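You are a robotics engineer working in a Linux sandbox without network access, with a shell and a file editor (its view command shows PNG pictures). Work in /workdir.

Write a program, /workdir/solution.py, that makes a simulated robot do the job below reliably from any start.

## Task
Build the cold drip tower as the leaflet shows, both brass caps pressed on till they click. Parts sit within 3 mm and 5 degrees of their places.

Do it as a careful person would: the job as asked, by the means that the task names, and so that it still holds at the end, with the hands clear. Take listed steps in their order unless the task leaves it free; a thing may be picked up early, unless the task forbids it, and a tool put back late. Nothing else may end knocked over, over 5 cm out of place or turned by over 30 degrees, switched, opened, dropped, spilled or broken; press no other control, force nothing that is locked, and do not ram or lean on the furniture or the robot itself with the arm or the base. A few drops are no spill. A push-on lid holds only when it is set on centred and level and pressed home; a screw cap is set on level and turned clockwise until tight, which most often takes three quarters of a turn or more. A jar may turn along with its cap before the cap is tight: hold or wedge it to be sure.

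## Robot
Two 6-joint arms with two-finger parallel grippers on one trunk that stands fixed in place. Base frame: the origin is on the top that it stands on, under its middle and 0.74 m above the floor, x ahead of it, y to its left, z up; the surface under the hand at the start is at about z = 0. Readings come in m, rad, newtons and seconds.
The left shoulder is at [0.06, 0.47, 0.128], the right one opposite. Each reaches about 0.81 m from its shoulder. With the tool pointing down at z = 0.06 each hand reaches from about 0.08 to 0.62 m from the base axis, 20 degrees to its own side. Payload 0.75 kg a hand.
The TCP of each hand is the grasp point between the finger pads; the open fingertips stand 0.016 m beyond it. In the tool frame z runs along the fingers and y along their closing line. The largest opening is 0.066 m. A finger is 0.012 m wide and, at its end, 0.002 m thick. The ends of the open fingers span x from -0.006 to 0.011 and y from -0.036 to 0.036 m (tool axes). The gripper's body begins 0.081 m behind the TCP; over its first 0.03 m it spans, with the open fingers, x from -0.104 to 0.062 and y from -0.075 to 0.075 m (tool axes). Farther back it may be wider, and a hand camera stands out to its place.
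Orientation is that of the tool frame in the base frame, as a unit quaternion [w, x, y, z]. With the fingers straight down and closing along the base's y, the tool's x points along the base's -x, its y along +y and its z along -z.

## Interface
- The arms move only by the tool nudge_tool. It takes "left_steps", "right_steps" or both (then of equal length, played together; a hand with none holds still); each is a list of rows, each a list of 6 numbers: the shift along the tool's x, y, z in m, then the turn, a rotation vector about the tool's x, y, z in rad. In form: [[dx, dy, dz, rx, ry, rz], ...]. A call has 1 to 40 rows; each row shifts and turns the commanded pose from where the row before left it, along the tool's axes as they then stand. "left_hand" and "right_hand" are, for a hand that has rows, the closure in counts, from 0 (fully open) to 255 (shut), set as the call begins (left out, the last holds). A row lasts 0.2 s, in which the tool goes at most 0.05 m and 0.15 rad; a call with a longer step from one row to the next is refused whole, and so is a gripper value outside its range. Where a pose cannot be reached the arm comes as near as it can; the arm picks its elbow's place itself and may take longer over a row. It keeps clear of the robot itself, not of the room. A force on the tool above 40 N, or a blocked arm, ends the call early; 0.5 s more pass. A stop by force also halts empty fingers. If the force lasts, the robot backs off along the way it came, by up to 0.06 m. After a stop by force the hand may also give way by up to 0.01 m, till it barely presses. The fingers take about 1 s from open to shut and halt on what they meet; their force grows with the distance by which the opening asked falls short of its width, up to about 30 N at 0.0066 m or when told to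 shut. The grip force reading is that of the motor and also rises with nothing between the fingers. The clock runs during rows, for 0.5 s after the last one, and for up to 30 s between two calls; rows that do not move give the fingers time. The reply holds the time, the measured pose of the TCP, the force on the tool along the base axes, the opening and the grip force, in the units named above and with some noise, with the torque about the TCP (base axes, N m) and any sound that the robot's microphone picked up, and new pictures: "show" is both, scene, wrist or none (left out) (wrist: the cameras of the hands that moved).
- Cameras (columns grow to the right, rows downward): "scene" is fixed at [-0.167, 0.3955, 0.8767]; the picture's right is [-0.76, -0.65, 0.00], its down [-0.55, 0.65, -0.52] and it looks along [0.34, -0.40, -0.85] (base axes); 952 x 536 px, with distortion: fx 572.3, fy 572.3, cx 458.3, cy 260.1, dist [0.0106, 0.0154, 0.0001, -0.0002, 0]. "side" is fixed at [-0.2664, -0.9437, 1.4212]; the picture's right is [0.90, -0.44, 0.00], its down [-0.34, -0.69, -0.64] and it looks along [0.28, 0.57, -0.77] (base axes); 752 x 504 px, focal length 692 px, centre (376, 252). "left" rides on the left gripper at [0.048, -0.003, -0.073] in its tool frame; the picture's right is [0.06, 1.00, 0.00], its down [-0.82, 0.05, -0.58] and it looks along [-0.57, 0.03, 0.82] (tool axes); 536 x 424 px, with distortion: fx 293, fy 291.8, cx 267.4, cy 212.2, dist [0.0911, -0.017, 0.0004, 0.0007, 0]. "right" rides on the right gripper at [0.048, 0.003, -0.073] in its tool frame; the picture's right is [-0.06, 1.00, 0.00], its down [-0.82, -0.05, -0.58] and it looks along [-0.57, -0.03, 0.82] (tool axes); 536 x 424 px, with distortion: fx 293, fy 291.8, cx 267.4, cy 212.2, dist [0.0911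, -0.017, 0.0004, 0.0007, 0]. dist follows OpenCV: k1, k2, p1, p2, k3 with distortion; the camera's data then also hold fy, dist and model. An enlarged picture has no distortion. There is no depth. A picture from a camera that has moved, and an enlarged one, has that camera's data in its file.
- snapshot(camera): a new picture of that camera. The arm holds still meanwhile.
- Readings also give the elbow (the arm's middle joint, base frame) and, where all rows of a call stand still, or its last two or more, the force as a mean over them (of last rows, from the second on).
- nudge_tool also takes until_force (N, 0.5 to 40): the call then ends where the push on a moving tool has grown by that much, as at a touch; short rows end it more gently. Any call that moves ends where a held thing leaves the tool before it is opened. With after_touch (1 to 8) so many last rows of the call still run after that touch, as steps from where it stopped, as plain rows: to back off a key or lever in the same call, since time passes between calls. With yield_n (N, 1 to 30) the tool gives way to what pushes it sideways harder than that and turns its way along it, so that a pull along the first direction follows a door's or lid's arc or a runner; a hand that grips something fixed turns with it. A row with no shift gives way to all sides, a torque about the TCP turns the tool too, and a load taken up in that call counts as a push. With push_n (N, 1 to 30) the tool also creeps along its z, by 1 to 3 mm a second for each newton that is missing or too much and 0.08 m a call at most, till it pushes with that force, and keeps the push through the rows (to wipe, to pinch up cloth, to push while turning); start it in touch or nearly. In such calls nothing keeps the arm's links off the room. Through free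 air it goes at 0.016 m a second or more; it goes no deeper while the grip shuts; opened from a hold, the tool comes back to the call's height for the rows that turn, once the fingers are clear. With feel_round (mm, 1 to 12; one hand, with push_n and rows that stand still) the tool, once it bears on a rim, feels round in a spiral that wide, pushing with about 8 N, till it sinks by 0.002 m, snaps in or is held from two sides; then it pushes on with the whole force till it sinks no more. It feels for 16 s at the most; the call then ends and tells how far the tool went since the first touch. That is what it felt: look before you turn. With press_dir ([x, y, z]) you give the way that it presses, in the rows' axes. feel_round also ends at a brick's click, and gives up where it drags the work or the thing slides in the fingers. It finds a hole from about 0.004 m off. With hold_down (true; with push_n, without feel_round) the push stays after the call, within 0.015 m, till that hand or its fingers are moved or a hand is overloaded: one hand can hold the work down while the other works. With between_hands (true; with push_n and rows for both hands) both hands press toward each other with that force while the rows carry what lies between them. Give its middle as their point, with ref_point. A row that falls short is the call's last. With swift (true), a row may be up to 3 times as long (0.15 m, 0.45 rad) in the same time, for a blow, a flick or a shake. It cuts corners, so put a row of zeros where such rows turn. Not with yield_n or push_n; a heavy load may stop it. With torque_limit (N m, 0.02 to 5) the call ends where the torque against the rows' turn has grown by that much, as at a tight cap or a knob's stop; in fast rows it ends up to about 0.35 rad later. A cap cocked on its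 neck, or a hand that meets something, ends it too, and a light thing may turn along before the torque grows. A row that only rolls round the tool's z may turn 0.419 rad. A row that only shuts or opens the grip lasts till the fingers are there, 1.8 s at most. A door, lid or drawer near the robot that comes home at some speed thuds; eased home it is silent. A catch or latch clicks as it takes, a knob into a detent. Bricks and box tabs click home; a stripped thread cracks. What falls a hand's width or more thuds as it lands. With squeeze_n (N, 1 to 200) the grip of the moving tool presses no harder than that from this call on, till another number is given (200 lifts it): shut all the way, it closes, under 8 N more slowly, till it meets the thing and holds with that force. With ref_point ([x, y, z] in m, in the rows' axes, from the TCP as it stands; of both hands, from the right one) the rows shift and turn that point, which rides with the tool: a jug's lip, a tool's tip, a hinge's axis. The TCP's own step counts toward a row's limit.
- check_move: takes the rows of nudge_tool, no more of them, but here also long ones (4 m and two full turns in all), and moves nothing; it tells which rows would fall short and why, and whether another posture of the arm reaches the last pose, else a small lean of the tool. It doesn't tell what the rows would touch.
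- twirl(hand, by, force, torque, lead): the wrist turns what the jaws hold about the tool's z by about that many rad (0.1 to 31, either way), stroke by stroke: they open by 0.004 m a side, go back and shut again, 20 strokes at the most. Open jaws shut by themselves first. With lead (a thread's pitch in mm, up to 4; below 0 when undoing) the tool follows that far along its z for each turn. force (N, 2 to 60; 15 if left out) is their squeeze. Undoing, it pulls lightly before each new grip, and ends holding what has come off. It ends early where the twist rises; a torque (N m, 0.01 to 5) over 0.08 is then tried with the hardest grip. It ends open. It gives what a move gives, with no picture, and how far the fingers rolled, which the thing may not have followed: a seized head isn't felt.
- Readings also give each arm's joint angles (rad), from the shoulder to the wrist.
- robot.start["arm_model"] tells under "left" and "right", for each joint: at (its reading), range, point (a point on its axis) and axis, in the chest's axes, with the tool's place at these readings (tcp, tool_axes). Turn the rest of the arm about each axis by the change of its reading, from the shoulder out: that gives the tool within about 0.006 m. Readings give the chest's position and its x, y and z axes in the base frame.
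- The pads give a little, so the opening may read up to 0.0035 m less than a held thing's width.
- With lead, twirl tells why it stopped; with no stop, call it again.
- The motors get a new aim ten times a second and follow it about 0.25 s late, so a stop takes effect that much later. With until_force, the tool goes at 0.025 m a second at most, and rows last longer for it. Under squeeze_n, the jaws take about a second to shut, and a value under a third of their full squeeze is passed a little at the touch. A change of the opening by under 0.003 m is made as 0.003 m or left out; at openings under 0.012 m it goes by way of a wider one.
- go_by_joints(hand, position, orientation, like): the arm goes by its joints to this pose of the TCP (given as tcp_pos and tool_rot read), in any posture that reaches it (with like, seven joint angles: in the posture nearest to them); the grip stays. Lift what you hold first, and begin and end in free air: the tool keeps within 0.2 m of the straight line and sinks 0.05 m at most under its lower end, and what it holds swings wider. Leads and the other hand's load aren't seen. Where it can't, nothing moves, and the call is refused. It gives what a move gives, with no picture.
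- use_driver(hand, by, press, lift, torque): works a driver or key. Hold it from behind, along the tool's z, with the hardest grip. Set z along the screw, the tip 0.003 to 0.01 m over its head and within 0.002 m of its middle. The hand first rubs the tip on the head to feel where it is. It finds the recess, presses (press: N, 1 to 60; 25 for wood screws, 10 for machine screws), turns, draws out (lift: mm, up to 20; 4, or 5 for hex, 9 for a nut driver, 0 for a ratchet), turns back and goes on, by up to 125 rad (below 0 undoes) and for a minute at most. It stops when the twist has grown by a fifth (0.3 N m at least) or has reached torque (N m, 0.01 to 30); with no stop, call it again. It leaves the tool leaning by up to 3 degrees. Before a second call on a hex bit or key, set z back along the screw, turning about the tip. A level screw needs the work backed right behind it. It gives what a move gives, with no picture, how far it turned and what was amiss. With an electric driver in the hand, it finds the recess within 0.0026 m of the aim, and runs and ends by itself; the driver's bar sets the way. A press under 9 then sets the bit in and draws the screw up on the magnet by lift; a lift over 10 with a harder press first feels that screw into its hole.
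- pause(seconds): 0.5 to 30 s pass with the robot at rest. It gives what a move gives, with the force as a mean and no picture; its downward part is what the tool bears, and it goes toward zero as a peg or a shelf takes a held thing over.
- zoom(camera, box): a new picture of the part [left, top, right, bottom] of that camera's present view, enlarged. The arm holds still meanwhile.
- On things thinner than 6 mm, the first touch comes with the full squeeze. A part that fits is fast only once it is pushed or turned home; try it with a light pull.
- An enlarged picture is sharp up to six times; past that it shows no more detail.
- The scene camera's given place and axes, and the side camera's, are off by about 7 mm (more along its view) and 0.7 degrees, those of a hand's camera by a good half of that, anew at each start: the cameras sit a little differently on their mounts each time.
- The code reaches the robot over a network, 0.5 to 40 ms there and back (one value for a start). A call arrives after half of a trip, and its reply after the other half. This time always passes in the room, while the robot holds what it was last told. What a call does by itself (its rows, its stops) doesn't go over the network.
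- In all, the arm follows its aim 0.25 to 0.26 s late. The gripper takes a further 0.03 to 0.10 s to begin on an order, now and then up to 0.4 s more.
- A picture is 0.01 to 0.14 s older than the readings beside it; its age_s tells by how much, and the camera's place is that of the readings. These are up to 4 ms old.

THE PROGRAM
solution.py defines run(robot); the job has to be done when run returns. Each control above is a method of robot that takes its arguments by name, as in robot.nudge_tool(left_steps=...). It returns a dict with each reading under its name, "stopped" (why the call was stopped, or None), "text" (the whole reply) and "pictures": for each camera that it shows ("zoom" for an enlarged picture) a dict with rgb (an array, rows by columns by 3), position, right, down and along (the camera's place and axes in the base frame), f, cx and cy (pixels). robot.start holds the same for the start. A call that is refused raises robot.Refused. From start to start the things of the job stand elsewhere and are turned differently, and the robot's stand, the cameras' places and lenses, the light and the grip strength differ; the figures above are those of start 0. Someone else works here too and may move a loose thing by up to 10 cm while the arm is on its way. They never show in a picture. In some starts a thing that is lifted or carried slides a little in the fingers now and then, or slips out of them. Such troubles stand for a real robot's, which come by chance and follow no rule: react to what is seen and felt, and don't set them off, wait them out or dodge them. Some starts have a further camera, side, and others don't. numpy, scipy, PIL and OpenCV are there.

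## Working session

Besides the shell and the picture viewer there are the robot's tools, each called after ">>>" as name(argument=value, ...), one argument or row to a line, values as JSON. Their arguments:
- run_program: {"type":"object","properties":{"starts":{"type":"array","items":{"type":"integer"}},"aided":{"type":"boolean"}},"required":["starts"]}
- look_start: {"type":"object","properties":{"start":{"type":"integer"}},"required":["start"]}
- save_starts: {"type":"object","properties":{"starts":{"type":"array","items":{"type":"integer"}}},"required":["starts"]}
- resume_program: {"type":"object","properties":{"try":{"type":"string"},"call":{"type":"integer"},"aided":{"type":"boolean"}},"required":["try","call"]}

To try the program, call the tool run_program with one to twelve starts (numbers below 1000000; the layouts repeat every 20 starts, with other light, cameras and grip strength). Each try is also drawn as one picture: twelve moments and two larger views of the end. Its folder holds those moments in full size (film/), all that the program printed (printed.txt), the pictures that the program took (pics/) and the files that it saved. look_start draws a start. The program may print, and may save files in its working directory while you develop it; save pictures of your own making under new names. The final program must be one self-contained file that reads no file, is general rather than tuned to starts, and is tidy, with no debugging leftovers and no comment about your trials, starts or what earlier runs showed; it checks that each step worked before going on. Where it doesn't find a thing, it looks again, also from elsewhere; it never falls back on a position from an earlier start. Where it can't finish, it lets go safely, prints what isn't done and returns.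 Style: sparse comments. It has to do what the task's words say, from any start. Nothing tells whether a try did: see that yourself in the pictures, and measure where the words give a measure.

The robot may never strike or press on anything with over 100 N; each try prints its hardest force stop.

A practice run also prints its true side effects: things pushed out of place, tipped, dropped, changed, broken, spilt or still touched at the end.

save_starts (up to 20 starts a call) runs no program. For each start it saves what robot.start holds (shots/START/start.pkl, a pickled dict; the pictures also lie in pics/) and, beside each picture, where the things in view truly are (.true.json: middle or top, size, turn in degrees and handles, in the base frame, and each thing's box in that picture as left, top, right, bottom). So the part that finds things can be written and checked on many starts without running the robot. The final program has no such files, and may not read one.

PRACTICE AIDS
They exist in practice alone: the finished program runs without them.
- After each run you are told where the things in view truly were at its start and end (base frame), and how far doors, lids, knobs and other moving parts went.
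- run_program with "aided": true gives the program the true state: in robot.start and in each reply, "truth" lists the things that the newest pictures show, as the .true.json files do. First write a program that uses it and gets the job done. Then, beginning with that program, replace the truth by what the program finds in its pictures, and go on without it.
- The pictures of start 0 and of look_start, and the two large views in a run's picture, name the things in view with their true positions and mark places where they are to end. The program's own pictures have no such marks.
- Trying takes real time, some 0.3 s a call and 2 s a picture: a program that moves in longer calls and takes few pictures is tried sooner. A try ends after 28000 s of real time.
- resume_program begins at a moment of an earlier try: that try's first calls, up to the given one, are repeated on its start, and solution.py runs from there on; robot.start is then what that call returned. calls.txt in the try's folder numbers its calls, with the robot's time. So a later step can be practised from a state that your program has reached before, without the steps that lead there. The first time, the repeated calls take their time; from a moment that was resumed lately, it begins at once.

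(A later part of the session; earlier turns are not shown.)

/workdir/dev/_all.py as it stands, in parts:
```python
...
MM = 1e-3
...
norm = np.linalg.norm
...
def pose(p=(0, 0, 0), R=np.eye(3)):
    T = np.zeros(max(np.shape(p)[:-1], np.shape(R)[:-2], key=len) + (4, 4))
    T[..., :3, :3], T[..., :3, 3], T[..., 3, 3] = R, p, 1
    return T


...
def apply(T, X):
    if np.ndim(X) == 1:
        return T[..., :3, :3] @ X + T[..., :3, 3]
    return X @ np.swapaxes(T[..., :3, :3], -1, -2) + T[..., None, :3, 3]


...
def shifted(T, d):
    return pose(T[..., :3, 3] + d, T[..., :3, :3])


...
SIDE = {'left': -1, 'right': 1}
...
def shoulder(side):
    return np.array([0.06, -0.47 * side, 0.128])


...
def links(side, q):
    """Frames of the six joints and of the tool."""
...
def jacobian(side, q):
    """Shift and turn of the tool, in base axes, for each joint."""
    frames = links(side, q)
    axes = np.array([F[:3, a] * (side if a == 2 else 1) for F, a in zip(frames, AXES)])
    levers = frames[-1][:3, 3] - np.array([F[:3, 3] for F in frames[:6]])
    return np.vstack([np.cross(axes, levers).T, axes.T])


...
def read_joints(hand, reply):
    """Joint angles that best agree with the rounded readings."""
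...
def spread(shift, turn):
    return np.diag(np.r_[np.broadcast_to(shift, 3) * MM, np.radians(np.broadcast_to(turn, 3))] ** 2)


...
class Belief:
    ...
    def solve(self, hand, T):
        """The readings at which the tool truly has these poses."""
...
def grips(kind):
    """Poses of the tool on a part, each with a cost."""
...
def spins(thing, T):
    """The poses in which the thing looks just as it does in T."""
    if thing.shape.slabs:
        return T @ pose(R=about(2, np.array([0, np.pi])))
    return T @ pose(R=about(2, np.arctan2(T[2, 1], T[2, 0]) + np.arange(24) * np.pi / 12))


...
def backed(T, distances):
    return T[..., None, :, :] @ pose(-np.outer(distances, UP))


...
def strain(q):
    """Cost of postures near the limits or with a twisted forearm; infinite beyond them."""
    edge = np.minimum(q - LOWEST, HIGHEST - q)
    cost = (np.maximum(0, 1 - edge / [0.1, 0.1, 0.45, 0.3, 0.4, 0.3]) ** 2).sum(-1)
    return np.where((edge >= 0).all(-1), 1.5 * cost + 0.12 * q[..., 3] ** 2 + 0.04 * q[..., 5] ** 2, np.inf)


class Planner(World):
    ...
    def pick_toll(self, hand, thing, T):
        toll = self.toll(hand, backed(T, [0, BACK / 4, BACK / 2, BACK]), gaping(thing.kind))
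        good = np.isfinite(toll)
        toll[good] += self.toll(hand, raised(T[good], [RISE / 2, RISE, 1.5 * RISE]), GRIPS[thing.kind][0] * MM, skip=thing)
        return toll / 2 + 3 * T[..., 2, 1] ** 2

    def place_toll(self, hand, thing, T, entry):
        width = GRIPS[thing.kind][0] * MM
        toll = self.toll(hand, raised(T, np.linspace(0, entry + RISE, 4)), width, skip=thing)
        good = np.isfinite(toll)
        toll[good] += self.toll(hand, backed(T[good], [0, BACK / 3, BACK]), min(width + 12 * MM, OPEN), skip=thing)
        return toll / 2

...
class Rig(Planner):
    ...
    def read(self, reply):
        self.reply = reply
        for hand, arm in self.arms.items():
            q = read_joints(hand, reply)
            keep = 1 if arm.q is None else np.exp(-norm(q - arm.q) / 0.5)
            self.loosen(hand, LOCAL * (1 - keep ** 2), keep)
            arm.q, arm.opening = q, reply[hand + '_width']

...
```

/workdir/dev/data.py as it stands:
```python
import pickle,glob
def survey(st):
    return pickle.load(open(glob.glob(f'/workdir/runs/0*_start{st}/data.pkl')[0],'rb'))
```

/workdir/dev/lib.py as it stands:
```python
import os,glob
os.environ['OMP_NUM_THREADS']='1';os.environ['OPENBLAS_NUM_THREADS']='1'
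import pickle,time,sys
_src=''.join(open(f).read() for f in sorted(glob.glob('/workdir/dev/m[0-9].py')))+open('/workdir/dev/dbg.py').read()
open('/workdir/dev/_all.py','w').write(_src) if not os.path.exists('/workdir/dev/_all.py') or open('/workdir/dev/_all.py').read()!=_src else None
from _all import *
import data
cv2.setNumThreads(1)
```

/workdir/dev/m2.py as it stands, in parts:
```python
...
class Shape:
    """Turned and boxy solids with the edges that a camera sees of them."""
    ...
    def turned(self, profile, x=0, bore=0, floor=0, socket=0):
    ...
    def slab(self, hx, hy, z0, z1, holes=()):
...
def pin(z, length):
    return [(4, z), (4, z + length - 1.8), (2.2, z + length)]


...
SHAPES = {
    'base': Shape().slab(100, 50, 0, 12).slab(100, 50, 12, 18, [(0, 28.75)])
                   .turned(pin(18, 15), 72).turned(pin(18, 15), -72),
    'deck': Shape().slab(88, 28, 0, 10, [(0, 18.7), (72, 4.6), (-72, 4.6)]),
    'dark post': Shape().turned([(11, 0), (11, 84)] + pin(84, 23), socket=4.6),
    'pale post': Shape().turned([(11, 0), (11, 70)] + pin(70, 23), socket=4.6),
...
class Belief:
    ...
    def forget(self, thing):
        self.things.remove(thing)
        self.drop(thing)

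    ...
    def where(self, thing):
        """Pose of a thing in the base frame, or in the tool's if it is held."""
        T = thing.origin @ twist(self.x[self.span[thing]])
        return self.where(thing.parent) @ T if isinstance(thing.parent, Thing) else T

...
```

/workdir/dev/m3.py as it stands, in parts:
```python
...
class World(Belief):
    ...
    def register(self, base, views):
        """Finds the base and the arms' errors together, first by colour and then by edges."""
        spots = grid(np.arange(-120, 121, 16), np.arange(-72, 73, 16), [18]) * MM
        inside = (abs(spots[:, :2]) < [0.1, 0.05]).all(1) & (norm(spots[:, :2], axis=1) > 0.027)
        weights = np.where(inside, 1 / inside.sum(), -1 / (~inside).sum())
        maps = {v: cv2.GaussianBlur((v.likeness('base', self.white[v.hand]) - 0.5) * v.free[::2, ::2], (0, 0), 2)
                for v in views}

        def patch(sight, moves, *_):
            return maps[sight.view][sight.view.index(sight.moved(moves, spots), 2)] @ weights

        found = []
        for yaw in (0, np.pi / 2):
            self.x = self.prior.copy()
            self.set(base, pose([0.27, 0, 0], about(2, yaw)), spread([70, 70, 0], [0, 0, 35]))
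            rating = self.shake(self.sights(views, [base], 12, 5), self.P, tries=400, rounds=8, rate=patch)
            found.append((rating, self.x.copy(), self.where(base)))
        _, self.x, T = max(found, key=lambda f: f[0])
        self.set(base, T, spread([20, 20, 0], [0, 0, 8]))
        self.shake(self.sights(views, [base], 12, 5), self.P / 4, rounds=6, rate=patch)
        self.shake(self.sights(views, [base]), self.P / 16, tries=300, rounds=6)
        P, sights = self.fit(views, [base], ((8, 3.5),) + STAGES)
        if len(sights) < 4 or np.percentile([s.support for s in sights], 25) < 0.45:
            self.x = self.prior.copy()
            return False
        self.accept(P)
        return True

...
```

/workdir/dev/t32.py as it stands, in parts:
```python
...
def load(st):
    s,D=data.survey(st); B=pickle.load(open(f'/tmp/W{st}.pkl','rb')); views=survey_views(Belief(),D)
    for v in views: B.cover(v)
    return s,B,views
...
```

View /workdir/v/a.png

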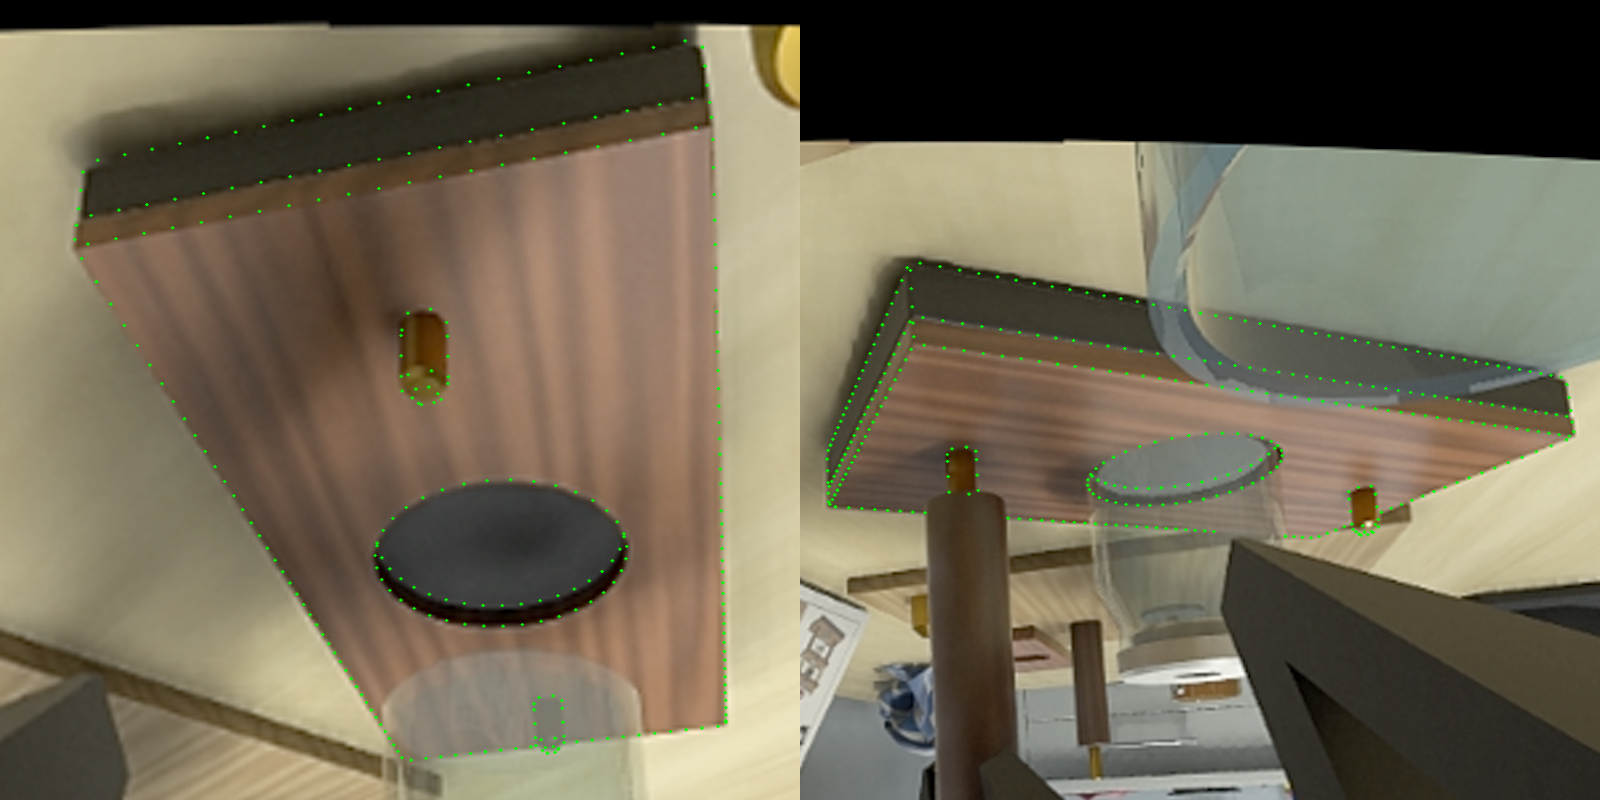

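```bash
cd /workdir/runs; for r in 012_start27 012_start24; do stat -c '%y %n' $r/live.py $r/state0.pkl $r/state3.pkl $r/l001.jpg $r/l040.jpg $r/log.txt $r/film.png $r/printed.txt | cut -c12-19,36-; done; tail -3 012_start27/calls.txt | cut -c1-200; cat ../dev/t36.py; du -sh /workdir/runs; df -h /workdir | tail -1
```

```text
12:15:52 012_start27/live.py
12:17:31 012_start27/state0.pkl
12:24:25 012_start27/state3.pkl
12:18:09 012_start27/l001.jpg
12:25:12 012_start27/l040.jpg
12:26:54 012_start27/log.txt
00:00:00 012_start27/film.png
12:15:52 012_start27/printed.txt
12:15:51 012_start24/live.py
12:17:21 012_start24/state0.pkl
12:22:57 012_start24/state3.pkl
12:17:50 012_start24/l001.jpg
12:23:45 012_start24/l040.jpg
12:24:16 012_start24/log.txt
00:00:00 012_start24/film.png
12:15:51 012_start24/printed.txt
252 289.5 s snapshot
253 289.5 s snapshot
254 293.9 s nudge_tool
from lib import *
SEQ=[('carafe',0,12,6),('white lid',0,66,6),('dark post',72,18,15),('dark post',-72,18,15),('deck',0,102,23),('chamber',0,102,10),('plunger',0,114,42),('black lid',0,150,18),
 ('pale post',72,112,13),('pale post',-72,112,13),('deck',0,182,23),('cap',72,192,13),('cap',-72,192,13),('glass',0,182,10),('needle',0,186,56),('blue lid',0,236,32)]
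for st in [int(x) for x in sys.argv[1:]]:
    B=pickle.load(open(f'/tmp/W{st}.pkl','rb')); B.__class__=Planner; base=B.things[0]; t0=time.time(); out=[]; done=[]
    for t in B.things: t.shape=SHAPES[t.kind]
    Tb=B.where(base); far=np.sign(Tb[:3,0]@(Tb[:3,3]-shoulder(-1))),np.sign(Tb[:3,0]@(Tb[:3,3]-shoulder(1)))
    for kind,x,z,entry in SEQ:
        x*=far[kind=='pale post']
        seat=Tb@pose(np.array([x,0,z])*MM); opts=[]
        for th in B.things:
            if th.kind==kind and th not in done:
                h='left' if B.where(th)[1,3]>-0.02 else 'right'
                c,G=B.grasp(h,th,[seat],entry*MM); opts.append((c,h,th,G))
        c,h,th,G=min(opts,key=lambda o:o[0]); tilt=np.arccos(-G[2,2])
        txt=f'{kind[:4]}{h[0].upper()}{c:.1f}/{tilt:.1f}'
        if np.isfinite(c):
            P=spins(th,seat)@G; T=P[B.place_toll(h,th,P,entry*MM).argmin()]; o='left' if h=='right' else 'right'
            q=B.solve(h,np.concatenate([raised(T,[0,entry*MM+RISE]),backed(T,[BACK])])); m,r=B.balls(h,q,0.06); k=r>0.004
            w=m[:,k].reshape(-1,3),np.tile(r[k],3),-T[:3,0]*0+((T@mount(SIDE[h]))[:3,3]-seat[:3,3])
            qo=B.lookout(o,seat[:3,3]+UP*entry*MM,w)
            if qo is None: txt+='!obs'; qo=rest_posture(o)
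            m,r=B.balls(o,qo,OPEN); Tp=B.where(th)@G; q0=B.solve(h,shifted(Tp,UP*RISE)); 
            B.set(th,inv(G),spread(1,1),h)
            way=B.route(h,q0,q[1],GRIPS[kind][0]*MM,(th,inv(G)),(m[r>0.004],r[r>0.004]))
            txt+='!way' if way is None else f'w{len(way)}'
        out.append(txt); done.append(th); B.set(th,seat,spread(1,1))
    print(st,' '.join(out),round(time.time()-t0),flush=True)
1.3G	/workdir/runs
/dev/vda        252G  3.3G   78G   5% /
```

```bash
cd /workdir/runs; for r in 011_start3*; do stat -c '%y %n' $r/printed.txt $r/data.pkl | cut -c12-19,36- | tr '\n' ' '; echo; done; ls 011_start30; nproc; grep -c snapshot 012_start27/calls.txt; grep -c nudge 012_start27/calls.txt; cd 012_start27; stat -c '%y %n' l0[0-3]*.jpg | cut -c12-19,36- | tr '\n' ' '
```

```text
11:10:55 011_start30/printed.txt 11:11:45 011_start30/data.pkl 
11:09:42 011_start31/printed.txt 11:10:37 011_start31/data.pkl 
11:09:42 011_start32/printed.txt 11:10:38 011_start32/data.pkl 
11:10:16 011_start33/printed.txt 11:11:14 011_start33/data.pkl 
11:10:16 011_start34/printed.txt 11:11:14 011_start34/data.pkl 
11:09:42 011_start35/printed.txt 11:10:38 011_start35/data.pkl 
11:10:14 011_start36/printed.txt 11:11:11 011_start36/data.pkl 
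11:10:19 011_start37/printed.txt 11:11:13 011_start37/data.pkl 
11:09:40 011_start38/printed.txt 11:10:35 011_start38/data.pkl 
11:10:54 011_start39/printed.txt 11:11:48 011_start39/data.pkl 
calls.txt
data.pkl
film
film.png
pics
printed.txt
solution.py
2
100
152
12:18:09 l001.jpg 12:18:15 l002.jpg 12:18:20 l003.jpg 12:18:31 l004.jpg 12:18:46 l005.jpg 12:18:55 l006.jpg 12:19:01 l007.jpg 12:19:08 l008.jpg 12:19:14 l009.jpg 12:19:54 l010.jpg 12:20:01 l011.jpg 12:20:12 l012.jpg 12:20:19 l013.jpg 12:20:22 l014.jpg 12:20:35 l015.jpg 12:20:49 l016.jpg 12:20:57 l017.jpg 12:21:03 l018.jpg 12:21:09 l019.jpg 12:21:14 l020.jpg 12:21:19 l021.jpg 12:21:52 l022.jpg 12:22:00 l023.jpg 12:22:11 l024.jpg 12:22:18 l025.jpg 12:22:22 l026.jpg 12:22:32 l027.jpg 12:22:47 l028.jpg 12:22:57 l029.jpg 12:23:05 l030.jpg 12:23:11 l031.jpg 12:23:17 l032.jpg 12:23:23 l033.jpg 12:24:10 l034.jpg 12:24:19 l035.jpg 12:24:31 l036.jpg 12:24:37 l037.jpg 12:24:41 l038.jpg 12:24:56 l039.jpg 
```

```bash
cd /workdir; cat dev/e5.py | cut -c1-220; ls runs/007_start7 runs/008_start7 runs/010_start7 | head -40
```

```text
import os,socket
SURVEY=[(0.37,0.13,0.27,1.5,-0.2),(0.2,0.4,0.2,-0.2,-0.1),(0.17,0.31,0.25,-1.3,-0.1),(0.26,0.17,0.22,-1.4,-0.1),(0.26,0.16,0.2,-1.1,0.4),(0.39,0.19,0.26,-1.8,-0.1),
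 (0.41,0.15,0.25,-2.9,-0.2),(0.3,0.32,0.22,-1.9,0.4),(0.33,0.3,0.26,-1.7,-0.1),(0.38,0.47,0.27,-1.9,-0.1),(0.36,0.49,0.21,-1.6,0.0)]
class Arm:
    def __init__(self,h): self.h=h; self.bias=np.zeros((2,6)); self.dir=np.zeros(6)
    def lag(self,q,d):
        w=fk(self.h,q); r=np.hypot(*(w[:2,3]-w[:2,2]*LT-[0.06,-SIGN[self.h]*0.47]))
        c=np.array([0,-0.055*r,-0.005,0,-0.002,0]); b=np.array([0.002,0.006+0.03*r,0.009,0.003,0.005,0.003])
        return c+d*b+np.where(d>0,self.bias[0],self.bias[1])
def run(robot):
    print(socket.gethostname(),os.cpu_count(),os.path.exists('/workdir/dev/kin.py'),os.getcwd())
    t=time.time(); A=np.random.rand(1000,1000); A@A; print(time.time()-t)
    arms={h:Arm(h) for h in SIGN}; log=[]
    def read(r):
        for h,a in arms.items(): a.q=ik(h,tcp(r,h))
    def sync(h):
        a=arms[h]; T=fk(h,a.q)
        r=robot.go_by_joints(hand=h,position=T[:3,3].tolist(),orientation=np.roll(Rot.from_matrix(T[:3,:3]).as_quat(),1).tolist())
        a.cmd=a.q.copy(); read(r)
    def drive(goals,rest=1,learn=False,**kw):
        ends={};q0={}
        for h,q in goals.items():
            a=arms[h]; d=q-a.q; mv=abs(d)>np.array([.4,.6,.6,2,1.5,4])*1e-3
            a.dir=np.sign(d)*mv; q0[h]=a.q
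            ends[h]=np.where(mv,q+a.lag(q,a.dir),a.cmd)
        n=max(len(joint_path(h,arms[h].cmd,e,0.03,0.1)) for h,e in ends.items())
        t=np.linspace(0,1,n); t=t-0.4*np.sin(2*np.pi*t)/(2*np.pi)
        rows={h:rows_of([fk(h,arms[h].cmd+(e-arms[h].cmd)*s) for s in t])+[[0.]*6]*rest for h,e in ends.items()}
        for k in range(0,n-1+rest,40):
            r=robot.nudge_tool(**{h+'_steps':v[k:k+40] for h,v in rows.items()},**(kw if k+40>=n-1+rest else {}))
        read(r)
        for h,e in ends.items():
            a=arms[h]; a.cmd=e
            log.append((h,goals[h],e,q0[h],a.q,a.dir,learn,{k:v for k,v in r.items() if k!='pictures'}))
            if learn:
                err=e-a.q-a.lag(a.q,a.dir)
                for j in range(6):
                    if a.dir[j]: a.bias[int(a.dir[j]<0),j]+=0.6*err[j]
        if 'reach' in r['text'] or r['stopped']:
            print(r['stopped'],[l for l in r['text'].split('\n') if 'reach' in l])
            for h in ends: sync(h)
        return r
    read(robot.start)
    for h in SIGN: sync(h)
    out=[]
    for x,y,z,az,tilt in SURVEY:
        r=drive({h:ik(h,tool([x,-s*y-0.02*(s>0),z],-s*az,tilt)) for h,s in SIGN.items()},show='wrist')
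        out.append(r)
    start={k:v for k,v in robot.start.items() if k!='pictures'}
    pickle.dump((start,out),open('data.pkl','wb'))
    b=np.array(robot.start['truth'][0]['centre']); rng=np.random.default_rng(int(abs(b[1])*1e3))
    for h,s in SIGN.items():
        home=arms[h].q
        az=np.arctan2(b[1]+s*0.47,b[0]-0.06)
        drive({h:ik(h,tool([b[0],b[1]-s*0.1,0.25],az,0.6))})
        for z in (0.2,0.12):
            p=np.array([b[0],b[1],z])
            for k in range(2):
                p=p+rng.normal(0,0.002,3)
                for it in range(4): drive({h:ik(h,tool(p,az,0.6))},learn=True)
            for k in range(6):
                p=p-[0,0,0.003]; drive({h:ik(h,tool(p,az,0.6))},learn=True)
        drive({h:ik(h,tool([b[0],b[1]-s*0.1,0.25],az,0.6))}); drive({h:home})
    pickle.dump(log,open('log.pkl','wb'))
runs/007_start7:
calls.txt
film
film.png
pics
printed.txt
solution.py

runs/008_start7:
calls.txt
data.pkl
film
film.png
pics
printed.txt
solution.py

runs/010_start7:
calls.txt
data.pkl
film
film.png
pics
printed.txt
solution.py
```

```bash
cd /workdir/dev; ls ../runs/009_start20; cat > t41.py <<'E'
from lib import *
rows=[]
for f in sorted(glob.glob('/workdir/runs/009_*/log.pkl')):
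    for h,goal,e,q0,q,d,learn,r in pickle.load(open(f,'rb')):
        q=read_joints(h,r); J=jacobian(SIDE[h],q)
        tau=J.T@np.r_[r[h+'_ft_force'],r[h+'_moment']]
        rr=norm((links(SIDE[h],q)[4][:3,3]-shoulder(SIDE[h]))[:2])
        rows.append(np.r_[e-q,tau,rr,d])
A=np.array(rows); print(A.shape)
for j in range(6):
    X=np.c_[A[:,j],A[:,12],np.ones(len(A))]; c,res,*_=np.linalg.lstsq(X,A[:,6+j],rcond=None)
    print(j,c,'rms',np.sqrt(res/len(A)),'tau sd',A[:,6+j].std().round(3),'lag sd mrad',(A[:,j].std()*1e3).round(2), 'tau+',A[A[:,13+j]>0,6+j].mean().round(3),'tau-',A[A[:,13+j]<0,6+j].mean().round(3),'lag+',1e3*A[A[:,13+j]>0,j].mean().round(4),'lag-',1e3*A[A[:,13+j]<0,j].mean().round(4))
E
python3 t41.py
```

```text
calls.txt
data.pkl
film
film.png
log.pkl
pics
printed.txt
solution.py
(840, 19)
0 [-5.08 -0.06  0.02] rms [0.26] tau sd 0.263 lag sd mrad 6.6 tau+ -0.095 tau- 0.071 lag+ 4.8 lag- -2.3
1 [-8.71 -0.53  0.03] rms [0.59] tau sd 0.612 lag sd mrad 18.77 tau+ -0.181 tau- 0.182 lag+ -1.7 lag- -35.3
2 [-16.96   1.4   -0.71] rms [1.06] tau sd 1.161 lag sd mrad 26.94 tau+ -0.952 tau- 1.25 lag+ 2.3 lag- -20.5
3 [ 1.44 -0.17  0.07] rms [0.09] tau sd 0.089 lag sd mrad 5.49 tau+ 0.021 tau- 0.008 lag+ 2.9 lag- -3.1
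4 [11.7   1.85 -0.65] rms [0.62] tau sd 0.646 lag sd mrad 10.37 tau+ 0.334 tau- -0.163 lag+ 2.8 lag- -6.4
5 [-0.42  0.02 -0.01] rms [0.02] tau sd 0.025 lag sd mrad 8.61 tau+ -0.007 tau- 0.001 lag+ 7.1000000000000005 lag- -2.9
```

```bash
cd /workdir/dev; python3 - <<'E'
import re
s=open('m2.py').read()
s=s.replace("""Shape().slab(100, 50, 0, 12).slab(100, 50, 12, 18, [(0, 28.75)])
                   .turned(pin(18, 15), 72).turned(pin(18, 15), -72)""","""Shape().slab(100, 50, 0, 14).slab(100, 50, 14, 20, [(0, 28.75)])
                   .turned(pin(20, 13), 72).turned(pin(20, 13), -72)""")
open('m2.py','w').write(s)
s=open('m3.py').read()
s=s.replace("np.arange(-72, 73, 16), [18])","np.arange(-72, 73, 16), [20])")
open('m3.py','w').write(s)
E
cat t31.py; ls /tmp/W*.pkl | wc -l; cat > t42.py <<'E'
from lib import *
for st in [int(x) for x in sys.argv[1:]]:
    B=pickle.load(open(f'/tmp/W{st}.pkl','rb')); B.__class__=Planner; base=B.things[0]
    for t in B.things: t.shape=SHAPES[t.kind]
    Tb=B.where(base)
    for th in list(B.things):
        if th.kind not in ('cap','base','board','leaflet','glass','needle','blue lid'): B.forget(th)
    for th in B.things:
        if th.kind=='cap' and B.where(th)[2,2]<0.9:
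            T=B.where(th); h='left' if T[1,3]>0 else 'right'
            G,cost=grips('cap'); picks=spins(th,T)[:,None]@G; pick=B.pick_toll(h,th,picks)
            print(st,h,T[:3,3]*1e3,T[:3,2],'pick',pick.min(0))
            for x in (72,-72):
                pl=B.place_toll(h,th,spins(th,Tb@pose(np.array([x,0,194])*MM))[:,None]@G,0.013); print('    place',pl.min(0))
E
python3 t42.py 21 22 26 31 33 37
```

```text
from lib import *
import _all
KINDS=['board','board','deck','deck','blue lid','white lid','black lid','dark post','dark post','glass','chamber','plunger','needle','pale post','pale post','cap','cap','carafe']
R={}
def survey(st,log=print):
    s,D=data.survey(st); B=World(); views=survey_views(B,D); t=time.time()
    for h in SIDE: B.calibrate(h,[v for v in views if v.hand==h])
    base=Thing('base'); ok=B.register(base,views); t1=time.time()-t
    e=B.where(base)[:3,3]-truth_pose(s['truth'][0])[:3,3]
    vox=B.voxels(views); out=[]
    for kind in KINDS:
        th=Thing(kind); r=B.find(th,views,vox)
        if not r: out.append(f'{kind} MISSING'); continue
        if kind=='board':
            T=B.where(th); B.set(th,pose(T[:3,3]*[1,1,0],about(2,np.arctan2(T[1,0],T[0,0]))),spread([3,3,0],[0,0,1]))
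            if len(B.things)==3:
                m=sum(B.where(b)[:3,3] for b in B.things[1:])/2
                L=Thing('leaflet'); B.set(L,pose(m+[0.232,0.005,0.133],about(1,-np.pi/3)),spread([8,10,8],[0.5,2,0.5])); B.shake(B.sights(views,[L]),B.P,tries=400)
                B.accept(B.fit(views,B.things)[0])
            R.setdefault(kind,[]).append(r)
            if r<0.16: out.append(f'board {r:.2f}')
            continue
        T=B.where(th); c=apply(T,th.shape.middle)-e; tilt=np.degrees(np.arccos(np.clip(T[2,2],-1,1)))
        tr=min([x for x in s['truth'] if NAME[x['name']]==kind],key=lambda x:norm(c-x['centre'])); d=norm(c-tr['centre'])*1e3
        R.setdefault(kind,[]).append(r)
        if r<0.7 or ((d>5 or abs(tilt-tr['tilt'])>8) and not (kind=='cap' and d>50)): out.append(f"{kind} r{r:.2f} d{d:.0f} tilt {tilt:.0f}/{tr['tilt']}")
    t2=time.time()-t
    P,S=B.fit(views,B.things); B.accept(P)
    log(st,ok,out,round(t1),round(t2),round(time.time()-t),flush=True)
    pickle.dump(B,open(f'/tmp/W{st}.pkl','wb'))
    return s,B,views
if __name__=='__main__':
    a=[int(x) for x in sys.argv[1:]]; _all.DEBUG=len(a)==1
    for st in a: s,B,views=survey(st)
    if len(a)==1: mosaic([draw(B,views[k],0.85) for k in (0,4,6,10,12,16,1,5,7,11,13,17)],4)
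    else: print({k:np.percentile(v,[0,50]).round(2).tolist() for k,v in R.items()})
20
21 left [398.74 105.74   8.45] [-0.06 -1.    0.03] pick [inf inf inf inf inf inf inf inf]
    place [0.57  inf 0.18 0.   0.   0.12 0.23 0.29]
    place [2.77  inf  inf 0.08 0.06 0.11 0.21 0.29]
22 left [380.03  54.17   7.58] [-0.   -0.99  0.1 ] pick [inf inf inf inf inf inf inf inf]
    place [inf inf inf inf 0.  0.1 0.2 0.3]
    place [0.66  inf 0.62 0.04 0.08 0.17 0.28 0.34]
26 left [446.5   15.53   7.53] [-0.07 -1.    0.06] pick [inf inf inf inf inf inf inf inf]
    place [ inf  inf  inf  inf 0.   0.1  0.2  0.31]
    place [ inf  inf  inf  inf 0.1  0.13 0.22 0.3 ]
31 left [394.22 116.08   8.23] [-0.01 -1.    0.03] pick [ inf  inf  inf  inf  inf  inf  inf 1.35]
    place [ inf  inf  inf 0.14 0.   0.1  0.19 0.28]
    place [0.29  inf 0.   0.   0.02 0.15 0.27 0.34]
33 left [392.79  94.81   7.09] [ 0.85 -0.52  0.06] pick [inf inf inf inf inf inf inf inf]
    place [0.66  inf 0.2  0.   0.   0.13 0.25 0.33]
    place [0.28  inf 0.12 0.02 0.04 0.16 0.28 0.36]
37 right [ 327.1  -409.61    8.71] [-0.02 -1.    0.03] pick [ inf  inf  inf  inf  inf 0.6  0.55 0.51]
    place [0.87  inf 0.43 0.   0.   0.12 0.26 0.32]
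    place [1.17  inf 0.87 0.01 0.01 0.12 0.25 0.32]
```

```bash
cd /workdir/dev; python3 - <<'E'
s=open('t42.py').read()
s=s.replace("T=B.where(th); h=","T=B.where(th); T=shifted(T,-UP*apply(T,th.shape.skin)[:,2].min()); B.set(th,T,spread(1,1)); h=")
s=s.replace("for x in (72,-72):","print('   other',B.pick_toll('right' if h=='left' else 'left',th,picks).min(0),'ik',strain(B.solve(h,picks)).min(0), 'back',strain(B.solve(h,backed(picks,[BACK])[...,0,:,:])).min(0))\n            for x in ():")
open('t42.py','w').write(s)
E
python3 t42.py 21 22 26 31 33 37
```

```text
21 left [398.74 105.74   9.91] [-0.06 -1.    0.03] pick [inf inf inf inf inf inf inf inf]
   other [ inf  inf  inf  inf  inf 0.65 0.67  inf] ik [ inf  inf  inf  inf 2.8  0.22 0.07 0.04] back [ inf  inf  inf  inf  inf 1.69 0.27 0.06]
22 left [380.03  54.17   9.67] [-0.   -0.99  0.1 ] pick [inf inf inf inf inf inf inf inf]
   other [ inf  inf  inf  inf  inf 0.57 0.56 0.56] ik [ inf  inf  inf  inf  inf 0.77 0.07 0.02] back [ inf  inf  inf  inf  inf  inf 0.94 0.03]
26 left [446.5   15.53   9.81] [-0.07 -1.    0.06] pick [inf inf inf inf inf inf inf inf]
   other [ inf  inf  inf  inf  inf 0.64 0.57 0.56] ik [ inf  inf  inf  inf  inf  inf  inf 0.08] back [ inf  inf  inf  inf  inf  inf  inf 0.08]
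31 left [394.22 116.08   9.92] [-0.01 -1.    0.03] pick [ inf  inf  inf  inf  inf  inf  inf 1.24]
   other [ inf  inf  inf  inf  inf 0.66 0.78  inf] ik [ inf  inf  inf  inf 1.76 0.21 0.06 0.03] back [ inf  inf  inf  inf  inf 1.46 0.25 0.05]
33 left [392.79  94.81   9.81] [ 0.85 -0.52  0.06] pick [inf inf inf inf inf inf inf inf]
   other [inf inf inf inf inf inf inf inf] ik [ inf  inf  inf  inf  inf  inf 1.48 0.1 ] back [ inf  inf  inf  inf  inf  inf  inf 1.16]
37 right [ 327.1  -409.61    9.9 ] [-0.02 -1.    0.03] pick [ inf  inf  inf  inf  inf 0.49 0.45 0.42]
   other [inf inf inf inf inf inf inf inf] ik [0.3  0.33 0.11 0.09 0.08 0.08 0.07 0.07] back [0.35 0.71 0.13 0.07 0.07 0.06 0.06 0.07]
```

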